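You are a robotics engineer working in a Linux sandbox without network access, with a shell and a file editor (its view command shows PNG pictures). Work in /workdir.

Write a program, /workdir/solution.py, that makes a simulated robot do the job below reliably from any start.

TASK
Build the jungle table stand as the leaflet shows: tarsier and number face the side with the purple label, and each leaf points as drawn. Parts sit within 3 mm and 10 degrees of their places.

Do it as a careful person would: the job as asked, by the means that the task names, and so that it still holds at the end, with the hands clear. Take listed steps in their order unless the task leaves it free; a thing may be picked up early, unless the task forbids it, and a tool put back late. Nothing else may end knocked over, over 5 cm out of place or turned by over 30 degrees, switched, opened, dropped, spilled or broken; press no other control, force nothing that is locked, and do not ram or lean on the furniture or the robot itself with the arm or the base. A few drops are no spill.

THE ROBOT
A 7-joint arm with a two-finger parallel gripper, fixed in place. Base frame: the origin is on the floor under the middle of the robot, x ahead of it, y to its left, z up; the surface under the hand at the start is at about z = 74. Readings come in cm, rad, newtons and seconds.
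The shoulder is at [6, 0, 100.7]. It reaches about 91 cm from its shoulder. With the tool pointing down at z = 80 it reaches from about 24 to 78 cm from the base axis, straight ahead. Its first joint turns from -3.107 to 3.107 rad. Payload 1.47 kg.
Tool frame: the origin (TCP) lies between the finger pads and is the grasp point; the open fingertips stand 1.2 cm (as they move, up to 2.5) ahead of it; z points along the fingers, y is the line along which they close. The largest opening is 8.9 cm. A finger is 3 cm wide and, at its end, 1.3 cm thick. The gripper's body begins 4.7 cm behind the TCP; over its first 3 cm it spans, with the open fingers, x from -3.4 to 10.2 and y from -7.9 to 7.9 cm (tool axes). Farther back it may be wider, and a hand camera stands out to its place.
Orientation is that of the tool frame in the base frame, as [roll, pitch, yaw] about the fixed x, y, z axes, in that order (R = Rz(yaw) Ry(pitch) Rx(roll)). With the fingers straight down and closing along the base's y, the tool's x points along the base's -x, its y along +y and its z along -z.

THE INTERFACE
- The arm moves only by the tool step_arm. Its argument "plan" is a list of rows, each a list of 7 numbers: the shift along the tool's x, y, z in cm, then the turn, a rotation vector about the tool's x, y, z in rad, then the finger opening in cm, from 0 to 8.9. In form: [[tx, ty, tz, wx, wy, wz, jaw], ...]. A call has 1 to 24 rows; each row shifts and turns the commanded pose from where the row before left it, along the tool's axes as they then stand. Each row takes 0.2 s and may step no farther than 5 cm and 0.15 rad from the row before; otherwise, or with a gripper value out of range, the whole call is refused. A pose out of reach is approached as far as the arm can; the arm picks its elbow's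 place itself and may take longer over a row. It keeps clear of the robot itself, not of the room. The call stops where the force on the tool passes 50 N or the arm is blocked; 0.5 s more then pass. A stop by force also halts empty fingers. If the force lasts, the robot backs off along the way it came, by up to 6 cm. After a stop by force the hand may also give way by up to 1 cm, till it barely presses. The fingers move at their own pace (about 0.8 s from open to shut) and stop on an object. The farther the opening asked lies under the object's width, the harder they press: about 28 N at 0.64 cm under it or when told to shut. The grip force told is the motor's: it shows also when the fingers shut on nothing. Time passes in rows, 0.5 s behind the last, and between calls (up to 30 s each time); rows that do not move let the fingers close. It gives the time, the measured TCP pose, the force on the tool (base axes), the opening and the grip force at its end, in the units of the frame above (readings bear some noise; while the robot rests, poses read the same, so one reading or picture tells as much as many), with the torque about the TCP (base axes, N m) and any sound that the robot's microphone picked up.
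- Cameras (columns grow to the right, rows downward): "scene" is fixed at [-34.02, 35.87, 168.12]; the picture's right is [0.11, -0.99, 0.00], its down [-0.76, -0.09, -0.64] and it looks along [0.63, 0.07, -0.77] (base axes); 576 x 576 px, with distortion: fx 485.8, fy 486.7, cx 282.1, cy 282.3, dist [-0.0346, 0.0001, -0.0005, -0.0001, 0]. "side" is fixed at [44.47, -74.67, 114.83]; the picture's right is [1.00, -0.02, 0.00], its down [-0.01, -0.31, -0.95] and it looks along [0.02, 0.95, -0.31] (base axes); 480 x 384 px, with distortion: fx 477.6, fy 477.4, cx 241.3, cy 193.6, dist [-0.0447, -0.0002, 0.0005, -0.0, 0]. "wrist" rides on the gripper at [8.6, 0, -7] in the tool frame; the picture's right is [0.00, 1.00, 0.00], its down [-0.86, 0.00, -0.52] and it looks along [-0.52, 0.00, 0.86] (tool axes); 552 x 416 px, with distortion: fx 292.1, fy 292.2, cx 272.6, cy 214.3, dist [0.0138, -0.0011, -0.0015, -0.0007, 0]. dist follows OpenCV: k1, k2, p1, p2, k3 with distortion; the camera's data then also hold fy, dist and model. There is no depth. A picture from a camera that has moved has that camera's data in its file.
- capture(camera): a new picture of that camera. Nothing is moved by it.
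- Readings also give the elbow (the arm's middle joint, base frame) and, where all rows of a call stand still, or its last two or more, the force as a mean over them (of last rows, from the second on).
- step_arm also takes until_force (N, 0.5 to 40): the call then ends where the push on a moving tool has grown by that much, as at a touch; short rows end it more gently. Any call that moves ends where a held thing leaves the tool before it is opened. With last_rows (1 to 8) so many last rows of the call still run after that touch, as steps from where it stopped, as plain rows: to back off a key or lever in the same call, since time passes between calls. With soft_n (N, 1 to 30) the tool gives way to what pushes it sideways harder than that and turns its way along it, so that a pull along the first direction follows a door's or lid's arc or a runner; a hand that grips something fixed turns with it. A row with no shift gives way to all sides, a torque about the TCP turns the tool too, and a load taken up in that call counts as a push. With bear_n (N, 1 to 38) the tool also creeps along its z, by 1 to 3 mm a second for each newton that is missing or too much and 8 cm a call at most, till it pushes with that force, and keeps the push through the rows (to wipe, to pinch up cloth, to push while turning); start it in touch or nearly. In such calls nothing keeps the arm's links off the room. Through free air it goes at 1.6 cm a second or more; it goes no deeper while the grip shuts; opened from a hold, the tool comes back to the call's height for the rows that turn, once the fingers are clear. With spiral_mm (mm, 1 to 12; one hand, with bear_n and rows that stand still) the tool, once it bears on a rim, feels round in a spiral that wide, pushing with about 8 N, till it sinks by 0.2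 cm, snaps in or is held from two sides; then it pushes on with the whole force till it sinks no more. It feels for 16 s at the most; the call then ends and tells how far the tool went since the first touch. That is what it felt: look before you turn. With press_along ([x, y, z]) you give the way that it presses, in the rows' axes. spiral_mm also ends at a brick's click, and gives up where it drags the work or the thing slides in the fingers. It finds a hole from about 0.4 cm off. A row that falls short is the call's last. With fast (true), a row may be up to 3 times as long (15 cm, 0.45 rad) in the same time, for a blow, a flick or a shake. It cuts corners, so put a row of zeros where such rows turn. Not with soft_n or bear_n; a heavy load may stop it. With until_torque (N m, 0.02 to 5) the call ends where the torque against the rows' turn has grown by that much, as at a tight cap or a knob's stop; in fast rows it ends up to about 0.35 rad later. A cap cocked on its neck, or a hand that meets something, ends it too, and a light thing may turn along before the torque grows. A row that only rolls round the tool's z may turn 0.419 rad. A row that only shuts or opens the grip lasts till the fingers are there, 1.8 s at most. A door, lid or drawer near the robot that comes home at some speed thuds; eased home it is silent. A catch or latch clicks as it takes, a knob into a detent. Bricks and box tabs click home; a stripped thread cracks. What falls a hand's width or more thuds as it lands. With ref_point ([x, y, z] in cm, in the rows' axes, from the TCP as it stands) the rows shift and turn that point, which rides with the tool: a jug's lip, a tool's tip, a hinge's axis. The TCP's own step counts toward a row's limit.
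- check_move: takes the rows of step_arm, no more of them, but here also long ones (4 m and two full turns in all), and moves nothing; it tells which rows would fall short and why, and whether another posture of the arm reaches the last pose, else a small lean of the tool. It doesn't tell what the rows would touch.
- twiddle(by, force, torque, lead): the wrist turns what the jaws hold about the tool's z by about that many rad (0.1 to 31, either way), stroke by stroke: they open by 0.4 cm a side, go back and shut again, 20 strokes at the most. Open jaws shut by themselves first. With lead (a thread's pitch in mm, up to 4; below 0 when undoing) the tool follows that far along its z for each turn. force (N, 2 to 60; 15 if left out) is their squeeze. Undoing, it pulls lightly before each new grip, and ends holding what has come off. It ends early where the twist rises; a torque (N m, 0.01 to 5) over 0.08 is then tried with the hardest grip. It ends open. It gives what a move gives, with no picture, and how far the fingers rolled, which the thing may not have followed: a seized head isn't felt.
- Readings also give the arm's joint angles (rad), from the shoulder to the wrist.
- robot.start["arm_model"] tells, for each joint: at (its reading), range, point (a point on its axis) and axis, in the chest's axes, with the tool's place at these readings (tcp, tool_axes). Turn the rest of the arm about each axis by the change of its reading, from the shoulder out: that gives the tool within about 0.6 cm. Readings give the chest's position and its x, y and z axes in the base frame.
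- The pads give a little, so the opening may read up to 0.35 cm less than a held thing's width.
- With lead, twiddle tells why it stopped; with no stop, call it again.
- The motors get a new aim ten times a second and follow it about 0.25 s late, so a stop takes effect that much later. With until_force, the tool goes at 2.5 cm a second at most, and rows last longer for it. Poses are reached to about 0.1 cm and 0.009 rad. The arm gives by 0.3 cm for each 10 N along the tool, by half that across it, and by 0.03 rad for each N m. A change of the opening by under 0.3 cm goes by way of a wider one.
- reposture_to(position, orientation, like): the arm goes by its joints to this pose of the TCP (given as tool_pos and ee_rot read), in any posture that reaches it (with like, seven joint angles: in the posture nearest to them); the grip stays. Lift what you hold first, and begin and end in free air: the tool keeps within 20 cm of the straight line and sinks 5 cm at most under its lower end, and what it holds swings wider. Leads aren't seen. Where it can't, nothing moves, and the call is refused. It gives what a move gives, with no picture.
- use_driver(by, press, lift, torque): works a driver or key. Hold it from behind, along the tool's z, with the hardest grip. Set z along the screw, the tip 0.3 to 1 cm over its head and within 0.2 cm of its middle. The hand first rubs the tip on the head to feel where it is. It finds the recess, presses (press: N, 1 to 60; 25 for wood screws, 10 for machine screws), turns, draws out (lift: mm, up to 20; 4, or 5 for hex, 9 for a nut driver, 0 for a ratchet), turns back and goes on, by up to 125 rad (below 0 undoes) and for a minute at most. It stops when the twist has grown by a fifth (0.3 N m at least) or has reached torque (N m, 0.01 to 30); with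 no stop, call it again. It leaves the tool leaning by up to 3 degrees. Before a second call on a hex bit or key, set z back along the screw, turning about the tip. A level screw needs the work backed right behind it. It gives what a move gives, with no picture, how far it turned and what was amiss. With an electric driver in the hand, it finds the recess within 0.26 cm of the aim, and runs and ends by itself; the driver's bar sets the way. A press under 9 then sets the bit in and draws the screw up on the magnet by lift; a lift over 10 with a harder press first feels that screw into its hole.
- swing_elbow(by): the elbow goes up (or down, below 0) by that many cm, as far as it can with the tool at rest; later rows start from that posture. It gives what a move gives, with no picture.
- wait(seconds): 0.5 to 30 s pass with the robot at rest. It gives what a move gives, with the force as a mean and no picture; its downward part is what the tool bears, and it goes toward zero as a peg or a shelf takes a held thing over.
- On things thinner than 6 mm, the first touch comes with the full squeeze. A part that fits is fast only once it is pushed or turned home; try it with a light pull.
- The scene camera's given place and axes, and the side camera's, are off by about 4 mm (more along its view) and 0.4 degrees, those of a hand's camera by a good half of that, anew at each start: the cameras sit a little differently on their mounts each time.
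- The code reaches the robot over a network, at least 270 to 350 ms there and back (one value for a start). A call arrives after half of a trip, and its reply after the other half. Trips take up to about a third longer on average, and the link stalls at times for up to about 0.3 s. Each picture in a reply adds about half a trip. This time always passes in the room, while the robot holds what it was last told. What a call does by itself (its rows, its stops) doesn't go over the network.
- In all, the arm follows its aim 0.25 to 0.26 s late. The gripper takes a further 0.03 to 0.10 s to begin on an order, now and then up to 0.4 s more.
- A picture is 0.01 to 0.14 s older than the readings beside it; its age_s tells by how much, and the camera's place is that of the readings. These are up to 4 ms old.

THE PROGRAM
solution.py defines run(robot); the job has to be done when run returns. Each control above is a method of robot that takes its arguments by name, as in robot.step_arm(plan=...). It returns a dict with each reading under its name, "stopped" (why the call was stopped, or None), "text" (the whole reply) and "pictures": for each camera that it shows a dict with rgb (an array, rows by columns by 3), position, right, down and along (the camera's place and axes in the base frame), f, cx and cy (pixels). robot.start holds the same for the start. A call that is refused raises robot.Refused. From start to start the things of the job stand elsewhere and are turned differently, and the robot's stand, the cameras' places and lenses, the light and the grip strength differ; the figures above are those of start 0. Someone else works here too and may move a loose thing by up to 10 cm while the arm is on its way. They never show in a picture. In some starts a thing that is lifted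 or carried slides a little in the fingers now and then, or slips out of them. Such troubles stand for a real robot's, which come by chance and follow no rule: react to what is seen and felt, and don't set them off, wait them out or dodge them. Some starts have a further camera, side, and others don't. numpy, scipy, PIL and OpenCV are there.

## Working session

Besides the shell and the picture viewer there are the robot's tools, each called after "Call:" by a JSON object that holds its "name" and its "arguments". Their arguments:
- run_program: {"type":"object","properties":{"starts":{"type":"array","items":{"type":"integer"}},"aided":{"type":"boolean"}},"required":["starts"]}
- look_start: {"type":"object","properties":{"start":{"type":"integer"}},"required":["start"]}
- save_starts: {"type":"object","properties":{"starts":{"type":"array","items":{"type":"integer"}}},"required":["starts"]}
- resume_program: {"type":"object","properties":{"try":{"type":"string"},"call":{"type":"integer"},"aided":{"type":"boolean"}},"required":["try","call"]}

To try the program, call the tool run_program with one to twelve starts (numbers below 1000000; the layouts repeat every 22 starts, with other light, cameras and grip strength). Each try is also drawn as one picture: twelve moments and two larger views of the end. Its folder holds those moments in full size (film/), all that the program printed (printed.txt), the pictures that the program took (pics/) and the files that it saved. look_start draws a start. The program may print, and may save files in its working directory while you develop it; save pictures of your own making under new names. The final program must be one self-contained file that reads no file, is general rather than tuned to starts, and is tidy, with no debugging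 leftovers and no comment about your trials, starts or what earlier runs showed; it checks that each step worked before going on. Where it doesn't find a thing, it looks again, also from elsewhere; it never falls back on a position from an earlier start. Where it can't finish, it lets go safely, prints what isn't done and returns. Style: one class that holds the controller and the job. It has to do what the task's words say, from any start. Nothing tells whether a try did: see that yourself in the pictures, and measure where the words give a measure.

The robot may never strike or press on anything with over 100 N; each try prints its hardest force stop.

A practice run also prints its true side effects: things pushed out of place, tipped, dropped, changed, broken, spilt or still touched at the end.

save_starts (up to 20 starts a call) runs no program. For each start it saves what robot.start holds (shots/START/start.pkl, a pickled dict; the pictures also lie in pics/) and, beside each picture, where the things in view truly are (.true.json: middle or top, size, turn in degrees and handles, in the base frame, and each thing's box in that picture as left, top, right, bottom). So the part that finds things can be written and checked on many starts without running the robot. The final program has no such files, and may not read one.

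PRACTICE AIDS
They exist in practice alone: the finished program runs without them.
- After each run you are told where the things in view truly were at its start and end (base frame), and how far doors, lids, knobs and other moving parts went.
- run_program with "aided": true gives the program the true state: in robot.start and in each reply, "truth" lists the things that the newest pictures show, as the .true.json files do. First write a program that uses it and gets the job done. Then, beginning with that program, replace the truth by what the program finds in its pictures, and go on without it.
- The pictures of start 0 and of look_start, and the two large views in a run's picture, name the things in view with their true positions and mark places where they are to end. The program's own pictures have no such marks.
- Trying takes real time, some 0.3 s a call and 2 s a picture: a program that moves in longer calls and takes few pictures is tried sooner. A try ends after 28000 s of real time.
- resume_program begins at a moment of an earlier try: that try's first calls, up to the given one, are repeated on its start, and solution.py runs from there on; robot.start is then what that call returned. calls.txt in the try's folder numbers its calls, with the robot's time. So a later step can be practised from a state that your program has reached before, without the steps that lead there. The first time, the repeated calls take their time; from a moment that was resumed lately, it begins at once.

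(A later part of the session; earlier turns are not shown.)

```bash
cd /workdir; cat src/d_plan.py
```

```text
# ---------------------------------------------------------------- room for the hand and the arm

SHOULDER = np.array([6.0, 0.0, 100.7])
UPPER_ARM, FOREARM, STRETCH = 29.8, 35.1, 64.6
WIDE = 8.9
FINGERS_DOWN = turn(x=np.pi)
CAMERA = shift(8.6, 0, -7) @ turn(y=-0.5435) @ turn(z=np.pi / 2)


def fingertip(gap):
    """How far the fingers reach beyond the tool's origin."""
    return np.sqrt(5.5 ** 2 - (gap / 2 - 0.85) ** 2) - 3


@lru_cache(None)
def hand_boxes(gap):
    """The hand as boxes in the tool frame, each by two far corners. The first six are the fingers."""
    tip, y = fingertip(gap), gap / 2
    finger = np.array([[[-1.55, y, tip - 2.5], [1.55, y + 1.35, tip]],
                       [[-1.55, y, tip - 4.6], [1.55, y + 2.0, tip - 2.5]],
                       [[-1.9, y - 0.3, -10], [1.9, y + 3.5, tip - 4.6]]])
    return np.vstack([finger, np.sort(finger * [1, -1, 1], axis=1),
                      [[[-3.5, -3.9, -15], [3.5, 3.9, -4.7]], [[6.3, -2.7, -11.5], [11.5, 2.7, -5.2]],
                       [[3.0, -2.0, -15], [9.0, 2.0, -9]], [[-4.8, -4.8, -30], [4.8, 4.8, -13]]]])


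@lru_cache(None)
def gripping_boxes(width):
    """The same for a grip, with all the room that the fingers sweep as they close and open."""
    both = np.concatenate([hand_boxes(opening(width)), hand_boxes(width)], 1)
    return np.stack([both.min(1), both.max(1)], 1)


@lru_cache(None)
def finger_shape(gap):
    return build([('hand', box(*corners.T.ravel())) for corners in hand_boxes(gap)[:6]])


def lowest(tools, boxes):
    """How low each box of the hand comes at these tool poses."""
    slopes = tools[..., None, 2, :3]
    return np.minimum(boxes[..., 0, :] * slopes, boxes[..., 1, :] * slopes) @ np.ones(3) + tools[..., None, 2, 3]


def bearing(point):
    return np.arctan2(point[1] - SHOULDER[1], point[0] - SHOULDER[0])


def to_polar(pose):
    """A tool pose as bearing, distance, height, two leans and its roll from the bearing."""
    way = bearing(pose[:3, 3])
    local = turn(z=-way) @ pose
    lean = unit(np.cross(-UP, local[:3, 2])) * np.arccos(np.clip(-local[2, 2], -1, 1))
    roll = heading(turn(*-lean) @ local @ FINGERS_DOWN)
    return np.array([way, np.linalg.norm((pose[:3, 3] - SHOULDER)[:2]), pose[2, 3], *lean[:2], roll])


def from_polar(way, distance, height, lean_x, lean_y, roll):
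    return (shift(*SHOULDER[:2], height) @ turn(z=way) @ shift(distance)
            @ turn(lean_x, lean_y) @ turn(z=roll) @ FINGERS_DOWN)


def arm_for(tools):
    """Where elbow and wrist are, from the shoulder, with the elbow up; and whether the arm can stand so."""
    def dot(a, b):
        return (a * b).sum(-1, keepdims=True)

    side, axis, place = tools[..., :3, 0], tools[..., :3, 2], tools[..., :3, 3] - SHOULDER
    back = place - 24.7 * axis
    sideways = unit(np.cross(UP, back))
    out = level = unit(np.cross(axis, sideways))
    for _ in range(2):
        wrist = back - 7.6 * out
        span = np.sqrt(dot(wrist, wrist))
        ahead = ((UPPER_ARM ** 2 - FOREARM ** 2 + span ** 2) / (2 * span)).clip(-UPPER_ARM, UPPER_ARM)
        elbow = unit(wrist) * ahead + unit(np.cross(wrist, sideways)) * np.sqrt(UPPER_ARM ** 2 - ahead ** 2)
        across = unit(wrist - elbow) - axis * dot(unit(wrist - elbow), axis)
        out = unit(across + level * (0.4 - dot(across, level)).clip(0))
    roll = np.arccos(np.minimum(dot(side, out), dot(side, level)).clip(-1, 1))[..., 0]
    nearest = np.linalg.norm(np.array([place - 3 * side, place + 11 * side, back])[..., :2], axis=-1).min(0)
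    span = span[..., 0]
    return Record(elbow=elbow, wrist=wrist, back=back, span=span, roll=roll, bend=dot(across, level)[..., 0],
                  can=(span > 19) & (span < STRETCH) & (roll < 2.8) & (nearest > 15))


def joints_for(pose):
    """Roughly the joint angles, with the elbow up, for a tool that leans straight outward."""
    arm = arm_for(pose)
    way, _, _, _, lean, roll = to_polar(pose)
    links = carry(turn(z=-way), [arm.elbow, arm.wrist - arm.elbow])
    upper, fore = np.arctan2(links[:, 0], links[:, 2])
    return np.array([way, upper - 0.177, 0, fore - upper + 0.4, 0, np.pi - fore - 0.223 + lean, -roll])


def within_reach(poses):
    """The poses, drawn in toward the shoulder where the arm would not reach them."""
    poses = np.array(poses)
    out, up = np.split(arm_for(poses).wrist, [2], axis=-1)
    excess = np.linalg.norm(out, axis=-1, keepdims=True) - np.sqrt(((STRETCH + 0.1) ** 2 - up ** 2).clip(0))
    poses[..., :2, 3] -= unit(out) * excess.clip(0)
    return poses


def arc(start, goal, pace):
    """Poses on an arc round the shoulder, along which the wrist never rolls through its stop."""
    here = to_polar(start)
    change = to_polar(goal) - here
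    length = np.linalg.norm([change[0] * (here[1] + max(change[1], 0)), change[1], change[2]])
    angle = abs(change[0] + change[5]) + np.linalg.norm(change[3:5]) + abs(change[0]) / 2
    count = int(max(length / pace, angle / 0.14)) + 1
    return within_reach([from_polar(*here + change * k / count) for k in range(count + 1)])


def rows_for(start, poses, jaw, pace):
    """Rows of step_arm that lead through the poses in straight lines."""
    rows = []
    for goal in poses:
        change = np.r_[(goal - start)[:3, 3], rotation_of(goal @ inverse(start))]
        count = int(max(np.linalg.norm(change[:3]) / pace, np.linalg.norm(change[3:]) / 0.145)) + 1
        for _ in range(count):
            end = nudge(start, change / count, start[:3, 3])
            step = inverse(start) @ end
            rows.append(Record(numbers=np.r_[step[:3, 3], rotation_of(step), jaw].tolist(), end=end))
            start = end
    return rows


def clearance(tools, boxes, cloud):
    """How near the hand or the forearm comes to any of the points, at any of the tool poses."""
    arm, least = arm_for(tools), 4.0
    for tool, elbow, wrist, back in zip(tools, arm.elbow, arm.wrist, arm.back):
        x, y, z = local = tool[:3, :3].T @ (cloud - tool[:3, 3]).T
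        local = local[:, (np.abs(x - 1) < 15) & (np.abs(y) < 12) & (np.abs(z + 10) < 24)]
        outside = np.maximum(boxes[:, 0, :, None] - local, local - boxes[:, 1, :, None]).clip(0)
        least = min(least, np.sqrt((outside ** 2).sum(1).min(initial=16)))
        high = cloud[cloud[:, 2] > SHOULDER[2] + min(wrist[2], back[2]) - 11] - SHOULDER
        for start, end in ((elbow, wrist), (wrist, back)):
            share = ((high - start) @ (end - start) / np.sum((end - start) ** 2)).clip(0, 1)
            gaps = np.linalg.norm(high - start - np.outer(share, end - start), axis=1)
            least = min(least, gaps.min(initial=20) - 7.5)
        if least <= 0:
            break
    return least


def headroom(tool, boxes, cloud):
    """The least clearance on the way straight up from a pose."""
    return clearance(within_reach([raised(tool, lift) for lift in (0, 2, 4.5, 8, 13)]), boxes, cloud)


def bowed(path, share):
    """The path, bent to one side by a share of its length."""
    aside = share * np.cross(UP, (path[-1] - path[0])[:3, 3])
    return np.array([shift(*aside * np.sin(np.pi * k / (len(path) - 1))) @ pose for k, pose in enumerate(path)])


def dipped(path, boxes, cloud, floor, end):
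    """The path, lowered toward a floor wherever that leaves room. Its last pose stays above the end."""
    drops = np.zeros(len(path))
    for k, pose in enumerate(path):
        for drop in np.arange(lowest(pose, boxes).min() - floor, 0, -1.5)[::-1]:
            if clearance(raised(pose, -drop)[None], boxes, cloud) < 2.2:
                break
            drops[k] = drop
    drops[-1] = min(drops[-1], (path[-1] - end)[2, 3])
    steps_away = np.abs(np.subtract.outer(*[np.arange(len(path))] * 2))
    return np.array([raised(pose, -drop) for pose, drop in zip(path, (drops + 4 * (steps_away - 1).clip(0)).min(1))])


def lookouts(point, near, floor):
    """Tool poses that have the point in the middle of the picture, with their costs and directions of view."""
    poses, costs = [], []
    leans, rolls = np.radians([0, 20, 40, 55, 70]), np.radians(range(-150, 151, 30))
    for lean, roll, back in product(leans, rolls, (0, 3, 6, 10, 15, 21)):
        turned = turn(z=bearing(point)) @ turn(y=-lean) @ turn(z=roll) @ FINGERS_DOWN
        poses.append(shift(*point - carry(turned @ CAMERA, UP * (near + back))) @ turned)
        costs.append(lean + 0.12 * back + 0.12 * abs(roll))
    poses, costs = np.array(poses), np.array(costs)
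    arm, sights = arm_for(poses), (poses @ CAMERA)[:, :3, 2]
    can = arm.can & (arm.span < STRETCH - 1.5) & (lowest(poses, hand_boxes(WIDE)).min(1) > floor)
    costs += 4 * (sights[:, 2] + 0.88).clip(0) + 2 * (-sights[:, 2] - 0.88).clip(0)
    return poses[can], costs[can], sights[can]


def screened(point, sights, cloud):
    """Whether something stands before a point, along each direction of view."""
    near = cloud[np.linalg.norm(cloud - point, axis=1) < 25] - point
    before = -sights @ near.T
    return ((before > 4.5) & ((near ** 2).sum(1) - before ** 2 < 1.2 ** 2)).any(1)


# ---------------------------------------------------------------- grips

def hold(height, width, depth, axes, cost=0.0, span=0.0, y=0.0):
    """A place to grip: its height on the part's axis, its width, how far past it the tips should go,
    the headings of the closing line in degrees, and how far it spreads to both sides."""
    return Record(place=shift(0, y, height), width=width, depth=depth, axes=np.radians(axes), cost=cost, span=span)


LYING = 0.7  # A part that is tilted more than this counts as lying.

# The places where the fingers square a part up as they close.
SQUARE, FACES, SIDES = range(0, 360, 90), (90, 270), (0, 180)
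HOLDS = {
    'plinth': [hold(3.0, 0.95, 0.6, SQUARE, y=1.2)],
    'cane': [hold(6.5, 1.0, 1.15, SQUARE)],
    'stump': [hold(3.15, 1.0, 0.65, SQUARE)],
    'body': [hold(4.95, 1.0, 0.65, SQUARE)],
    'head': [hold(4.55, 0.6, 0.42, FACES, 0, 1.3), hold(2.2, 5.7, 1.0, SIDES, 3)],
    'ear': [hold(1.5, 1.25, 0.7, FACES)],
    'flower': [hold(2.1, 2.8, 0.9, range(30, 360, 60))],
    'leaf': [hold(0.65, 2.7, 0.5, FACES), hold(0.65, 2.7, 0.5, (70, 110, 250, 290), 1)],
    'sign': [hold(5.6, 0.8, 1.0, FACES), hold(5.3, 4.8, 0.8, SIDES, 3)],
    'crown': [hold(5.0, 3.7, 1.2, range(45, 360, 90))],
}


def grip_set(rows):
    """Grips as arrays, from rows of (the tool's pose on the part, width, cost)."""
    poses, widths, costs = (np.array(column) for column in zip(*rows))
    return Record(pose=poses, width=widths, cost=costs, boxes=np.array([gripping_boxes(w) for w in widths.round(2)]))


def opening(width):
    return round(min(width + 1.2, WIDE), 1) if width else 0.0


@lru_cache(None)
def fine_rows(kind):
    """The grips on a standing part's holds in which the fingers touch it nowhere else."""
    rows = []
    for place in HOLDS[kind]:
        for axis, pitch in product(place.axes, np.radians(range(-70, 71, 10))):
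            frame = place.place @ turn(z=axis + np.pi / 2) @ FINGERS_DOWN @ turn(y=pitch)
            x, y, z = carry(inverse(frame), skin_of(kind)).T
            for aside in (0.0,) if place.span else (0.0, -0.55, 0.55, -1.1, 1.1):
                in_the_way = (np.abs(y) > place.width / 2 + 0.08) & (np.abs(x - aside) < 1.7)
                deepest = min(place.depth, z[in_the_way].min(initial=9) - 0.12, z.min() + 6.5)
                for depth in np.arange(deepest, 0.2 + place.span * abs(np.sin(pitch)), -0.25):
                    cost = place.cost + 0.6 * abs(aside) + 2 * (1 - depth / place.depth) + 1.5 * abs(pitch)
                    rows.append((frame @ shift(aside, 0, depth - fingertip(place.width)), place.width, cost))
    return rows


def pinches(skin, frame, pace):
    """The ways to pinch a set of points with the fingers turned as in a frame: their places, widths and costs.

    Both contacts must lie well inside the pads and face each other, and the way down must be free.
    """
    x, y, z = carry(inverse(frame), skin).T
    up, plane = frame[2, :3], np.c_[x, z]
    aside, tip = (grid.reshape(-1, 1) for grid in np.meshgrid(
        np.arange(x.min() - 1, x.max() + 1, pace), np.arange(z.min() + 0.5, z.min() + 6.5, min(pace, 0.4))))
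    under = (np.abs(x - aside) < 1.8) & (z < tip + 0.2)
    height = frame[2, 3] + (aside * up[0] + tip * up[2])[:, 0] - 1.55 * abs(up[0])
    some = under.any(1) & (height > skin[:, 2].min())
    aside, tip, under = aside[some], tip[some], under[some]
    low, high = np.where(under, y, 9).min(1, keepdims=True), np.where(under, y, -9).max(1, keepdims=True)
    width, centre = (high - low)[:, 0], (high + low) / 2
    blocked = np.any([(np.abs(x - lift * up[0] - aside) < 1.8) & (z - lift * up[2] < tip + 0.2)
                      & (np.abs(y - lift * up[1] - centre) > (high - low) / 2 + 0.3)
                      for lift in (0.7, 1.5, 3, 5)], (0, 2))
    short = np.where(under, np.abs(y - np.array([low, high])), 9)
    inside = (np.minimum(1.55 - np.abs(x - aside), tip - z) - 7 * short).max(2).min(0).clip(0.01, 1.2)
    weights = np.exp(-short / 0.07)
    weights /= weights.sum(2, keepdims=True)
    contacts = weights @ plane
    spreads = np.sqrt((weights @ (plane ** 2).sum(1) - (contacts ** 2).sum(2)).clip(0))
    skew = (np.linalg.norm(contacts[0] - contacts[1], axis=1) - spreads.sum(0)).clip(0) / width.clip(0.1)
    lever = np.linalg.norm(contacts.mean(0), axis=1)
    cost = 0.7 + 0.6 / inside ** 2 + 0.16 * lever / inside + 6 * skew + 0.1 * width
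    good = (inside > 0.25) & (skew < 0.3) & (width > 0.7) & (width < 7.5) & ~blocked
    return zip(np.c_[aside, centre, tip - fingertip(width.clip(max=WIDE))[:, None]][good], width[good], cost[good])


def rough_rows(part):
    """Grips on a part, however it lies, that close along a level line or a nearly level axis of the part."""
    skin, lead = carry(part.pose, skin_of(part.kind)), part.pose[:2, 2 if tilt_of(part.pose) > LYING else 0]
    lines = [(np.arctan2(lead[1], lead[0]) + way, 0) for way in np.radians(range(0, 180, 15))]
    lines += [(np.arctan2(x, -y), np.arcsin(z)) for x, y, z in part.pose[:3, :3].T if 0.1 < abs(z) < 0.55]
    rows = []
    for (way, slope), pitch in product(lines, np.radians(range(-80, 81, 10))):
        frame = shift(*middle_of(part)) @ turn(z=way) @ FINGERS_DOWN @ turn(x=-slope) @ turn(y=pitch)
        for (place, width, cost), flip in product(pinches(skin, frame, shape_of(part.kind).radius / 6), spins(2)):
            rows.append((inverse(part.pose) @ frame @ shift(*place) @ flip, width, cost))
    return rows


def pushing_rows(part, way):
    """The ways to set the closed fingers just behind a part. Those that meet it low, fully and centrally cost least."""
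    skin, fingers, rows = carry(part.pose, skin_of(part.kind)), hand_boxes(0.0)[:6], []
    middle, across = skin.mean(0), np.cross(UP, way)
    heights = np.arange(skin[:, 2].min() + 0.8, skin[:, 2].max(), 0.7)
    for roll, pitch in product(np.radians(range(0, 360, 45)), np.radians([0, 25, -25, 50, -50])):
        frame = turn(z=np.arctan2(way[1], way[0]) + roll) @ FINGERS_DOWN @ turn(y=pitch)
        for height, aside in product(heights, (0, -1.2, 1.2)):
            tool = shift(*(middle + aside * across)[:2], height - lowest(frame, fingers).min()) @ frame
            spans = (carry(inverse(tool), skin)[:, None, None] - fingers) / (way @ tool[:3, :3] + 1e-9)
            enters, leaves = spans.min(2).max(2), spans.max(2).min(2)
            reach = np.where(enters < leaves, enters, np.inf).min(1)
            met = np.mean(reach < reach.min() + 2)
            if met > 0.05:
                lever = abs((skin[reach < reach.min() + 0.2].mean(0) - middle) @ across)
                cost = 0.6 / met + 0.5 * lever + 0.5 * (height - heights[0])
                rows.append((inverse(part.pose) @ shift(*way * (reach.min() - 0.6) - 0.45 * UP) @ tool, 0.0, cost))
    return rows


def pressing_rows(part):
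    """The ways to set the closed fingertips on a level spot of a part: flat, or leaning and with their lower edge."""
    skin, rows = carry(part.pose, skin_of(part.kind)), []
    highest = [skin[near, 2].max() for near in cKDTree(skin[:, :2]).query_ball_point(skin[:, :2], 0.6)]
    tops = skin[skin[:, 2] > np.array(highest) - 0.15]
    tops = tops[np.unique(np.round(tops[:, :2] / 0.8), axis=0, return_index=True)[1]]
    for top, way, pitch in product(tops, np.radians(range(0, 360, 30)), np.radians([0, 20, -20, 40, -40, 60, -60])):
        frame = shift(*top) @ turn(z=way) @ FINGERS_DOWN @ turn(y=pitch) @ shift(1.55 * np.sign(pitch))
        x, y, z = carry(inverse(frame), skin).T
        if np.min([1.55 - np.abs(x), 1.35 - np.abs(y), -z], 0).max() < 0.12:
            cost = 0.3 * np.linalg.norm((top - middle_of(part))[:2]) + 0.5 * (skin[:, 2].max() - top[2])
            rows.append((inverse(part.pose) @ frame @ shift(z=-fingertip(0)), 0.0, cost))
    return rows


def judge(grips, pose, floor, cloud, margin=0.25):
    """What each grip costs on a part at this pose: a quick share for all, and a slow one on demand."""
    tools = pose @ grips.pose
    low, lean = lowest(tools, grips.boxes) - floor, np.arccos(np.clip(-tools[:, 2, 2], -1, 1))
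    tips, rest = np.minimum(low[:, 0], low[:, 3]), low[:, [2, 5, 6, 7, 8, 9]].min(1)
    cost = np.where((tips > 0.1) & (rest > 1.6) & (lean < 1.5), lean ** 2 + 0.8 * (1 - tips).clip(0), np.inf)
    free = np.isfinite(cost)
    arm, above = arm_for(tools[free]), arm_for(raised(tools[free], 4))
    strain = (0.15 * (above.span - 60).clip(0) + 0.1 * arm.roll + 1.5 * (arm.roll - 2.4).clip(0)
              + 5 * (0.25 - arm.bend).clip(0))
    cost[free] += np.where(arm.can & above.can, strain, np.inf)
    near = cloud[np.linalg.norm((cloud - pose[:3, 3])[:, :2], axis=1) < 45]

    @lru_cache(None)
    def crowding(k):
        least = headroom(tools[k], grips.boxes[k], near)
        return 1.5 * max(1.6 - least, 0) ** 2 if least > margin else np.inf

    return Record(pose=pose, cost=cost, crowding=crowding)


def snags(grips, pose, clutter):
    """How many of the points would lie under or between the fingers in each grip."""
    counts = []
    for tool, width in zip(pose @ grips.pose, grips.width):
        x, y, z = carry(inverse(tool), clutter).T
        counts.append(np.sum((np.abs(x) < 1.7) & (np.abs(y) < opening(width) / 2 + 1.5) & (z < fingertip(width) + 0.1)))
    return np.array(counts)


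ANYWHERE = Record(pose=None, cost=0, crowding=lambda k: 0)


def best_grip(grips, source, goals, limit=np.inf):
    """The cheapest grip that suits both the place where a part is and one of the places to go to."""
    costs = np.array([grips.cost + source.cost + goal.cost for goal in goals] or [grips.cost + np.inf]).T
    best = None
    for k in np.argsort(costs.min(1))[:4000]:
        if costs[k].min() >= limit:
            break
        for g in np.argsort(costs[k])[:8]:
            cost = costs[k, g] + source.crowding(k)
            if cost < limit and cost + goals[g].crowding(k) < limit:
                limit = cost + goals[g].crowding(k)
                best = Record(pose=grips.pose[k], width=grips.width[k], cost=limit, goal=goals[g].pose)
    return best
```

```bash
cd /workdir; sed -n 1,430p src/e_job.py
```

```text
# ---------------------------------------------------------------- the job

# The leaflet's steps, each with the part's kind, the step whose peg it takes (None for the plinth's),
# its place from that part, its turn from the plinth, and how much of the peg stands free.
# The purple label faces -y, and a leaf that is not turned points to the right, along x.
STEPS = {
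    'stump': ('stump', None, (0, 1.2, 2.2), 0, 1.4),
    'left flower': ('flower', None, (-4.31, -3.3, 2.2), 0, 1.2),
    'right flower': ('flower', None, (4.31, -3.3, 2.2), 0, 1.2),
    'body': ('body', 'stump', (0, 0, 2.38), 0, 1.4),
    'head': ('head', 'body', (0, 0, 4.18), 0, 1.4),
    'left ear': ('ear', 'head', (-1.45, 0, 4.0), 0, 0.9),
    'right ear': ('ear', 'head', (1.45, 0, 4.0), 0, 0.9),
    'low left cane': ('cane', None, (-8.01, 2, 2.2), 0, 1.4),
    'low right cane': ('cane', None, (8.01, 2, 2.2), 0, 1.4),
    'left leaf': ('leaf', 'low left cane', (0, 0, 5.21), np.pi, 2.6),
    'right leaf': ('leaf', 'low right cane', (0, 0, 5.21), 0, 2.6),
    'middle left cane': ('cane', 'low left cane', (0, 0, 6.4), 0, 1.4),
    'top right cane': ('cane', 'low right cane', (0, 0, 6.4), 0, 1.4),
    'back leaf': ('leaf', 'middle left cane', (0, 0, 5.21), np.pi / 2, 2.6),
    'top left cane': ('cane', 'middle left cane', (0, 0, 6.4), 0, 1.4),
    'sign': ('sign', 'top right cane', (0, 0, 5.21), 0, 2.6),
    'crown': ('crown', 'top left cane', (0, 0, 5.21), 0, 2.6),
}
STEPS = {name: Record(name=name, kind=kind, on=on, place=shift(*place) @ turn(z=yaw), peg=free)
         for name, (kind, on, place, yaw, free) in STEPS.items()}
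OVER_PARTS, OVER_TRAYS = TABLE + 9.5, TABLE + 4.3
PATIENCE = {'survey': 4, 'stand': 8}


def drawn_place(name):
    """Where the leaflet shows a part, in the plinth's frame."""
    return np.eye(4) if name is None else drawn_place(STEPS[name].on) @ STEPS[name].place


@lru_cache(None)
def stand_shape(names):
    """The plinth with these parts on it, as one shape."""
    return build(SHAPES['plinth'] + [(colour, carry(drawn_place(name), points))
                                     for name in names for colour, points in SHAPES[STEPS[name].kind]])


def righted(pose, tilt):
    """The pose, turned the shortest way toward upright till it has this tilt at most."""
    return turn(*unit(np.cross(pose[:3, 2], UP) + [1e-6, 0, 0]) * max(tilt_of(pose) - tilt, 0)) @ pose


def footings(part):
    """The leans from which a part that is let go ends on its foot. A leaf on its back is raised by its tip."""
    tilt = tilt_of(part.pose)
    if part.kind == 'leaf' and tilt > 2:
        return [turn(y=-1.1)]
    leans = [righted(part.pose, 0), righted(part.pose, 1.1 if part.kind == 'leaf' else 0.2)]
    return leans if tilt > 0.05 else leans[:1]


def beddings(part):
    """The leans at which a lying part may be put down on its way to standing."""
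    tilt = tilt_of(part.pose)
    if tilt > 1.95 and part.kind != 'leaf':
        return [part.pose, righted(part.pose, np.pi / 2)]
    return [part.pose] if tilt > LYING else []


def is_flat(part):
    return part.kind == 'leaf' or tilt_of(part.pose) > LYING


def cloud_of(things):
    return np.vstack([np.zeros((0, 3))] + [carry(thing.pose, skin_of(thing.kind)) for thing in things])


def without(things, thing):
    return [other for other in things if other is not thing]


def others_than(name, names):
    return tuple(other for other in names if other != name)


class StandBuilder:
    """Finds the parts and puts them on their pegs. A step that goes wrong raises RuntimeError and is begun anew."""

    def __init__(self, robot):
        self.robot = robot
        self.jaw = WIDE
        self.stuck = self.alarmed = self.stand_lost = self.inspected = False
        self.note(robot.start)
        self.mount, self.white = np.eye(4), np.ones(3)
        self.table = self.plinth = self.held = self.lost_at = None
        self.tries = Counter()
        self.room, self.clutter = np.zeros((2, 0, 3))
        self.loose, self.failed, self.seated = [], [], ()
        self.random = np.random.default_rng(0)

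    # ------------------------------------------------------------ what is where

    def stand(self, names=None):
        return [Record(kind='plinth', pose=self.plinth)] + [
            Record(kind=STEPS[name].kind, pose=self.plinth @ drawn_place(name))
            for name in (self.seated if names is None else names)] if self.plinth is not None else []

    def things(self, but=None):
        return self.stand() + without(self.loose, but)

    def cloud(self, but=None):
        return np.vstack([self.room, cloud_of(self.things(but))])

    def fixtures(self):
        return np.vstack([self.room, cloud_of(self.stand())])

    def open_floor(self):
        """Where the table has no tray or cloth on it."""
        return self.table.bare | (cKDTree(carry(self.plinth, skin_of('plinth') * [1, 1, 0])).query(CELLS)[0] < 2)

    def to_do(self):
        return [step for step in STEPS.values() if step.name not in self.seated]

    def boxes(self):
        """The hand, with what it holds."""
        boxes = hand_boxes(round(max(self.gap, self.jaw), 1))
        if self.held:
            corners = carry(self.held.pose, shape_of(self.held.kind).corners)
            boxes = np.vstack([boxes, [[corners.min(0), corners.max(0)]]])
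        return boxes

    # ------------------------------------------------------------ moving

    def note(self, reply, aim=None):
        """Takes in a reply. Rows count from the commanded pose, so that is tracked beside the measured one."""
        self.tool = shift(*reply['tool_pos']) @ turn(*Rotation.from_euler('xyz', reply['ee_rot']).as_rotvec())
        self.gap, self.joints = reply['finger_gap'], reply['joint angles']
        self.weight, self.torque = -reply['ft_force'][2], np.linalg.norm(reply['wrist_torque'])
        self.alarmed |= 'thud' in reply['text']
        self.aim = self.tool
        if aim is not None and not reply['stopped']:
            miss = (self.tool - aim)[:3, 3]
            if np.linalg.norm(miss) < 0.5 and angle_between(aim, self.tool) < 0.015:
                self.aim = shift(*0.4 * miss) @ aim
        return reply['stopped']

    def follow(self, poses, pace=4.0, **options):
        """Moves through the poses, and tells why the arm stopped early if it did."""
        rows = rows_for(self.aim, poses, self.jaw, pace)
        for first in range(0, len(rows), 24):
            some = rows[first:first + 24]
            stopped = self.note(self.robot.step_arm(plan=[row.numbers for row in some], **options), some[-1].end)
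            if stopped:
                break
        if self.held and (self.gap < 0.25 or 'left the tool' in (stopped or '')):
            self.held, self.lost_at, lost = None, self.tool[:3, 3], self.held
            raise RuntimeError(f'the {lost.kind} has left the fingers')
        return stopped

    def move(self, *poses, pace=4.0, slack=0.6):
        """Moves through the poses, and makes up for a small miss at their end."""
        for route in (poses, poses[-1:]):
            stopped = self.follow(route, pace)
            miss = max(np.linalg.norm((self.tool - poses[-1])[:3, 3]), 15 * angle_between(self.tool, poses[-1]))
            if miss < slack:
                return
            if stopped or miss > 3:
                break
        self.stuck = not stopped
        raise RuntimeError(f'the arm fell short of its goal by {miss:.1f} cm ({stopped or "out of its range"})')

    def set_jaw(self, width):
        if width != self.jaw:
            self.jaw = width
            self.follow([self.aim])

    def rise(self, by):
        self.follow(within_reach([raised(self.aim, by * share) for share in (0.2, 0.5, 1)]), pace=2.0)

    def gentlest(self, path, boxes, cloud, goal):
        """Of the ways near a clear path, the one that keeps the held part low and away from the table's edge."""
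        routes, edge = [], margins(self.table.top)
        for share in (0, -0.2, 0.2, -0.4, 0.4):
            route = bowed(path, share)
            if share == 0 or arm_for(route[1:-1]).can.all() and clearance(route, boxes, cloud) > 2.2:
                route = dipped(route, boxes, cloud, OVER_TRAYS, goal)
                heights = (lowest(route, boxes)[:, -1] - TABLE).clip(1)
                risks = np.exp(-1.7 * cell_value(edge, route[:, :3, 3]) / heights) + 0.01 * heights + 0.05
                routes.append((risks.mean() * (1 + 2 * share ** 2), route))
        return min(routes, key=lambda route: route[0])[1]

    def travel(self, goal):
        """Goes up, across and down, no higher than it takes to clear everything. Parts are carried low and slowly."""
        if abs(self.joints[2]) > 0.45 and lowest(self.tool, self.boxes()).min() > OVER_PARTS - 1:
            self.note(self.robot.swing_elbow(by=20))
        boxes, cloud, routes, pace = self.boxes(), self.cloud(), [], 3.0 if self.held else 4.0
        low = min(lowest(pose, boxes).min() - pose[2, 3] for pose in (self.aim, goal))
        for extra in (0, 2, 4, 7, 10, 14, 18, 23, 28):
            level = max(self.aim[2, 3], goal[2, 3], OVER_PARTS - low) + extra
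            path = arc(*within_reach([raised(pose, level - pose[2, 3]) for pose in (self.aim, goal)]), pace)
            if lowest(path, boxes).min() > OVER_PARTS - 0.3:
                routes.append((clearance(path, boxes, cloud), path))
                if routes[-1][0] > 2.2:
                    break
        least, path = max(routes, key=lambda route: route[0], default=(0, []))
        if least < 0.3:
            raise RuntimeError('there is no clear way for the hand')
        if self.held and all(self.missing(kind) <= (kind == self.held.kind) for kind in FOLD):
            path = self.gentlest(path, boxes, cloud, goal)
        self.move(path[0], *path, path[-1], goal, pace=1.2 * pace, slack=1.2)

    def unwind(self):
        """Brings the arm, high over the table, to a posture with the elbow up and the wrist mid-range."""
        pose = from_polar(bearing(self.tool[:3, 3]), 40, max(self.tool[2, 3], 104), 0, -0.3, 0)
        self.stuck = False
        self.note(self.robot.reposture_to(
            position=pose[:3, 3].tolist(), orientation=Rotation.from_matrix(pose[:3, :3]).as_euler('xyz').tolist(),
            like=joints_for(pose).tolist()))

    # ------------------------------------------------------------ looking

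    def look(self):
        picture = self.robot.capture(camera='wrist')['pictures']['wrist']
        given = camera_pose(picture)
        view = make_view(picture, given @ self.mount, self.white)
        view.tool = given @ inverse(CAMERA)
        view.hand = [(finger_shape(round(self.gap, 1)), view.tool)]
        return view

    def look_at(self, point, count, near=16.0, spread=0.75, facing=(0, 0, 0)):
        """Views of a point from several sides, and by preference along the line of facing."""
        poses, costs, sights = lookouts(point, near, OVER_PARTS)
        cloud, chosen = self.cloud(), []
        costs += 5 * screened(point, sights, cloud) - 8 * np.abs(sights @ facing)
        costs += self.random.uniform(0, 0.1, len(costs))
        while len(chosen) < count and np.isfinite(costs).any():
            apart_by = np.arccos((sights @ sights[chosen].T).clip(-1, 1)).min(1, initial=spread)
            best = np.argmin(costs - 3 * apart_by)
            costs[best] = np.inf
            if headroom(poses[best], hand_boxes(WIDE), cloud) > 2:
                chosen.append(best)
        if not chosen:
            raise RuntimeError('there is no free place to look from')
        views = []
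        for pose in sorted(poses[chosen], key=lambda pose: to_polar(pose)[5]):
            self.travel(pose)
            self.set_jaw(WIDE)
            views.append(self.look())
        return views

    def sweep(self, distance, lean, bearings):
        views, cloud = [], self.cloud()
        for way in np.radians(bearings):
            pose = from_polar(way, distance, 101, 0, -np.radians(lean), 0)
            while headroom(pose, hand_boxes(WIDE), cloud) < 3 and pose[2, 3] < 112:
                pose = within_reach(raised(pose, 3))
            self.travel(pose)
            self.set_jaw(WIDE)
            views.append(self.look())
        return views

    def overview(self, aside=0):
        return (self.sweep(38, 28, np.arange(-58, 87, 36) + aside)
                + self.sweep(55, 47, np.arange(86, -55, -28) + aside))

    def survey(self):
        """Finds the table, the leaflet, the plinth and the parts, and how the camera sits on the hand."""
        self.mount, self.white = np.eye(4), np.ones(3)
        aside = self.random.uniform(-12, 12) if self.table else 0
        self.unwind()
        views = self.overview(aside)
        outward = self.sweep(50, 70, np.arange(-55, 100, 22) + aside)
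        self.white = white_of(views)
        for view in views + outward:
            view.rgb /= np.float32(self.white)
        self.table = map_table(views)
        leaflet = find_leaflet(views[5:] + outward) or find_leaflet(outward + self.sweep(50, 60, range(88, -50, -22)))
        self.room = np.vstack([self.table.room, leaflet.skin]) if leaflet else self.table.room
        if leaflet:
            self.table.top &= ~leaflet.shade
        plinth = find_plinth(views, self.table)
        if plinth is None:
            raise RuntimeError('the plinth is nowhere to be seen')
        close = self.look_at(carry(plinth, 3 * UP), 5, near=18, spread=1.0)
        mount, plinth = fit_mount(shape_of('plinth'), plinth, close)
        if fit(shape_of('plinth'), plinth, close, [0.1, 0.1, 0.03, 0.002, 0.002, 0.01]).match < 0.25:
            raise RuntimeError('the plinth is not where it was')
        self.mount, self.plinth = mount, plinth
        for view in views:
            view.pose = view.pose @ self.mount
        self.loose = [part for part in find_parts(views, self.table, FOLD, self.stand(), False) if part.score > 0.5]
        self.review(views)
        self.table.bare |= patches_at(~self.table.bare, [middle_of(part) for part in self.loose])

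    def missing(self, kind):
        """How many more parts of a kind are needed than are known."""
        return sum(step.kind == kind for step in self.to_do()) - sum(part.kind == kind for part in self.loose)

    def is_gone(self, part, views):
        seen = agreement(shape_of(part.kind), part.pose, views, solids_of(self.things(part)))
        return seen.inside < 0.16 and seen.area > 0.15 * shape_of(part.kind).radius ** 2

    def review(self, views):
        """Forgets the loose parts that the views miss, and looks in them for the missing ones."""
        self.loose = [part for part in self.loose if not self.is_gone(part, views)]
        kinds = [kind for kind in FOLD if self.missing(kind) > 0]
        for part in find_parts(views, self.table, kinds, self.things(), True) if kinds else []:
            if part.score > 0.45 and self.missing(part.kind) > 0:
                self.loose.append(part)

    def confirm(self, part):
        """Takes a second look at a part that seems to be gone, since glare can hide its colour."""
        views = self.look_at(middle_of(part), 2, near=22)
        if self.is_gone(part, views):
            self.lost_at = middle_of(part)
            self.review(views)
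            raise RuntimeError(f'the {part.kind} has been moved')

    def search(self, kind):
        """Looks for a missing part: first where it was lost, then all over the table."""
        if self.lost_at is not None:
            self.review(self.look_at(np.r_[self.lost_at[:2], TABLE], 2, near=28))
        self.lost_at = None
        if self.missing(kind) > 0:
            self.review(self.overview(self.random.uniform(-12, 12)))
        if not any(part.kind == kind for part in self.loose):
            self.tries['vain search'] += 1
            raise RuntimeError(f'no {kind} is to be seen')

    def measure(self, part, first=True):
        """Looks closely at a loose part, and at what is round it; from more sides if its front is in doubt."""
        views, others = self.look_at(middle_of(part), 2), self.things(part)
        turns = {'cane': spins(3, 4), 'stump': spins(3, 4), 'flower': spins(2, 6), 'ear': spins(4)}
        guesses = [refine(part.kind, part.pose @ spin, views, solids_of(others))
                   for spin in turns.get(part.kind, spins(1))]
        if max(guess.score for guess in guesses) < 0.62:
            guesses += find_parts(views, self.table, [part.kind], others, True, middle_of(part))
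        best = max(guesses, key=lambda guess: guess.score)
        if best.score < 0.35:
            self.loose, self.lost_at = without(self.loose, part), middle_of(part)
            raise RuntimeError(f'the {part.kind} is not where it was')
        again = first and apart(best, part) > 3
        part.pose, part.score, part.views = best.pose, best.score, views
        if part.kind == 'ear' and not again:
            self.find_front(part)
        self.review(views)
        self.clutter = find_clutter(middle_of(part), views, solids_of(self.things()))
        return self.measure(part, False) if again else part

    def find_front(self, ear):
        """Settles which side of an ear is the red one."""
        for last in (False, True):
            red = red_share(ear.pose, ear.views, solids_of(self.things(ear)))
            if last or abs(red) > 0.3:
                ear.pose = ear.pose @ turn(z=np.pi * (red < 0))
                return
            ear.views += self.look_at(middle_of(ear), 2, facing=ear.pose[:3, 1])

    def track_stand(self, views, others=()):
        """Brings the plinth's pose up to date."""
        result = fit(stand_shape(self.seated), self.plinth, views, [0.3, 0.3, 0.03, 0.002, 0.002, 0.02],
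                     [*solids_of(self.loose), *others])
        self.stand_lost = result.match < 0.25
        if self.stand_lost:
            raise RuntimeError('the stand is not where it was')
        self.plinth = levelled(result.pose)

    def find_stand(self):
        """Finds the stand again after it has been moved."""
        shape = stand_shape(self.seated)
        views = self.look_at(carry(self.plinth, shape.middle), 3, near=32)
        result = fit(shape, find_shifted(shape, self.plinth, views), views, [0.6, 0.6, 0.03, 0.002, 0.002, 0.1],
                     solids_of(self.loose), reaches=(10, 8, 6, 4, 3, 2))
        if result.match > 0.25:
            self.plinth = levelled(result.pose)
        self.track_stand(views)

    def find_seat(self, step, views, others=()):
        """Where the part of a step belongs, on its peg as that stands now."""
        self.track_stand(views, others)
        drawn = self.plinth @ drawn_place(step.name)
        if step.on is None:
            return drawn
        rest = solids_of(self.stand(others_than(step.on, self.seated)))
        support = fit(shape_of(STEPS[step.on].kind), self.plinth @ drawn_place(step.on), views,
                      [0.15, 0.15, 0.02, 0.005, 0.005, 0.05], [*rest, *others], reaches=(4, 3, 2, 2))
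        seat = support.pose @ step.place
        return shift(*seat[:3, 3]) @ turn(z=heading(drawn) + 0.6 * wrap(heading(seat) - heading(drawn)))

    def measure_held(self, view):
        """Brings the pose of the part in the fingers up to date.

        It may have slid down in them or turned, but a turn can be told only where much of its outline shows.
        """
        kind, pose = self.held.kind, self.held.pose
        shape, own = shape_of(kind), Record(**vars(view))
        own.pose, own.hand = inverse(view.tool) @ view.pose, [(view.hand[0][0], np.eye(4))]
        plain = outline(shape, pose, own).weight.sum() > 17
        aside = 0.08 if plain else 0.03
        guesses = [fit(shape, raised(view.tool @ pose, -drop), [view], [aside, aside, 0.17, 0.01, 0.01, 0.02],
                       reaches=(8, 6, 4, 3, 2, 2)) for drop in (0, 0.5, 1)]
        result = guesses[np.argmax([guess.match for guess in guesses] - np.array([0, 0.12, 0.15]))]
        result.pose = inverse(view.tool) @ result.pose
        if plain:
            angles = (-0.3, -0.2, -0.13, -0.07, 0.07, 0.13, 0.2, 0.3) if result.match < 0.45 else ()
            starts = [result.pose] + [nudge(pose, np.r_[0, 0, 0, 0, angle, 0], 2 * UP) for angle in angles]
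            starts += [pose @ turn(z=angle) for angle in angles if kind == 'leaf']
            free = 0.06 if kind == 'leaf' else 0.004
            turned = max((fit(shape, start, [own], [0.3, 0.08, 0.4, free, 0.06, free], reaches=(12, 8, 6, 4, 3, 2))
                          for start in starts), key=lambda guess: guess.match)
            if turned.match > max(result.match + 0.12, 0.3 + 2 / (turned.seen + 1)):
                result = turned
        if result.match > 0.25:
            self.held.pose = result.pose
        elif plain and agreement(shape, pose, [own]).inside < 0.6:
            raise RuntimeError(f'the {kind} sits badly in the fingers')

    # ------------------------------------------------------------ choosing grips

    def at_source(self, part, grips, cloud, margin=0.25):
        """How the grips suit a part where it is. Those that may snag, or are like one that failed, cost more."""
        floor = max(carry(part.pose, shape_of(part.kind).corners)[:, 2].min(), TABLE)
        source = judge(grips, part.pose, floor, cloud, margin)
        source.cost += 5 * (1 - 0.6 ** snags(grips, part.pose, self.clutter))
        for tool in self.failed:
            change = part.pose @ grips.pose - tool
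            source.cost += 6 * np.exp(-((change * [2, 2, 2, 0.6]) ** 2).sum((1, 2)) / 2)
        return source

    def at_seat(self, step, grips, cloud):
        """How the grips suit a part's seat. Those that hide the part from the camera cost more."""
        seat = self.plinth @ drawn_place(step.name)
        beside_peg = cloud[np.linalg.norm((cloud - seat[:3, 3])[:, :2], axis=1) > 1.6]
        goals = [judge(grips, seat @ spin, TABLE + 2.2, beside_peg) for spin in spins(FOLD[step.kind])]
        for goal in goals:
```

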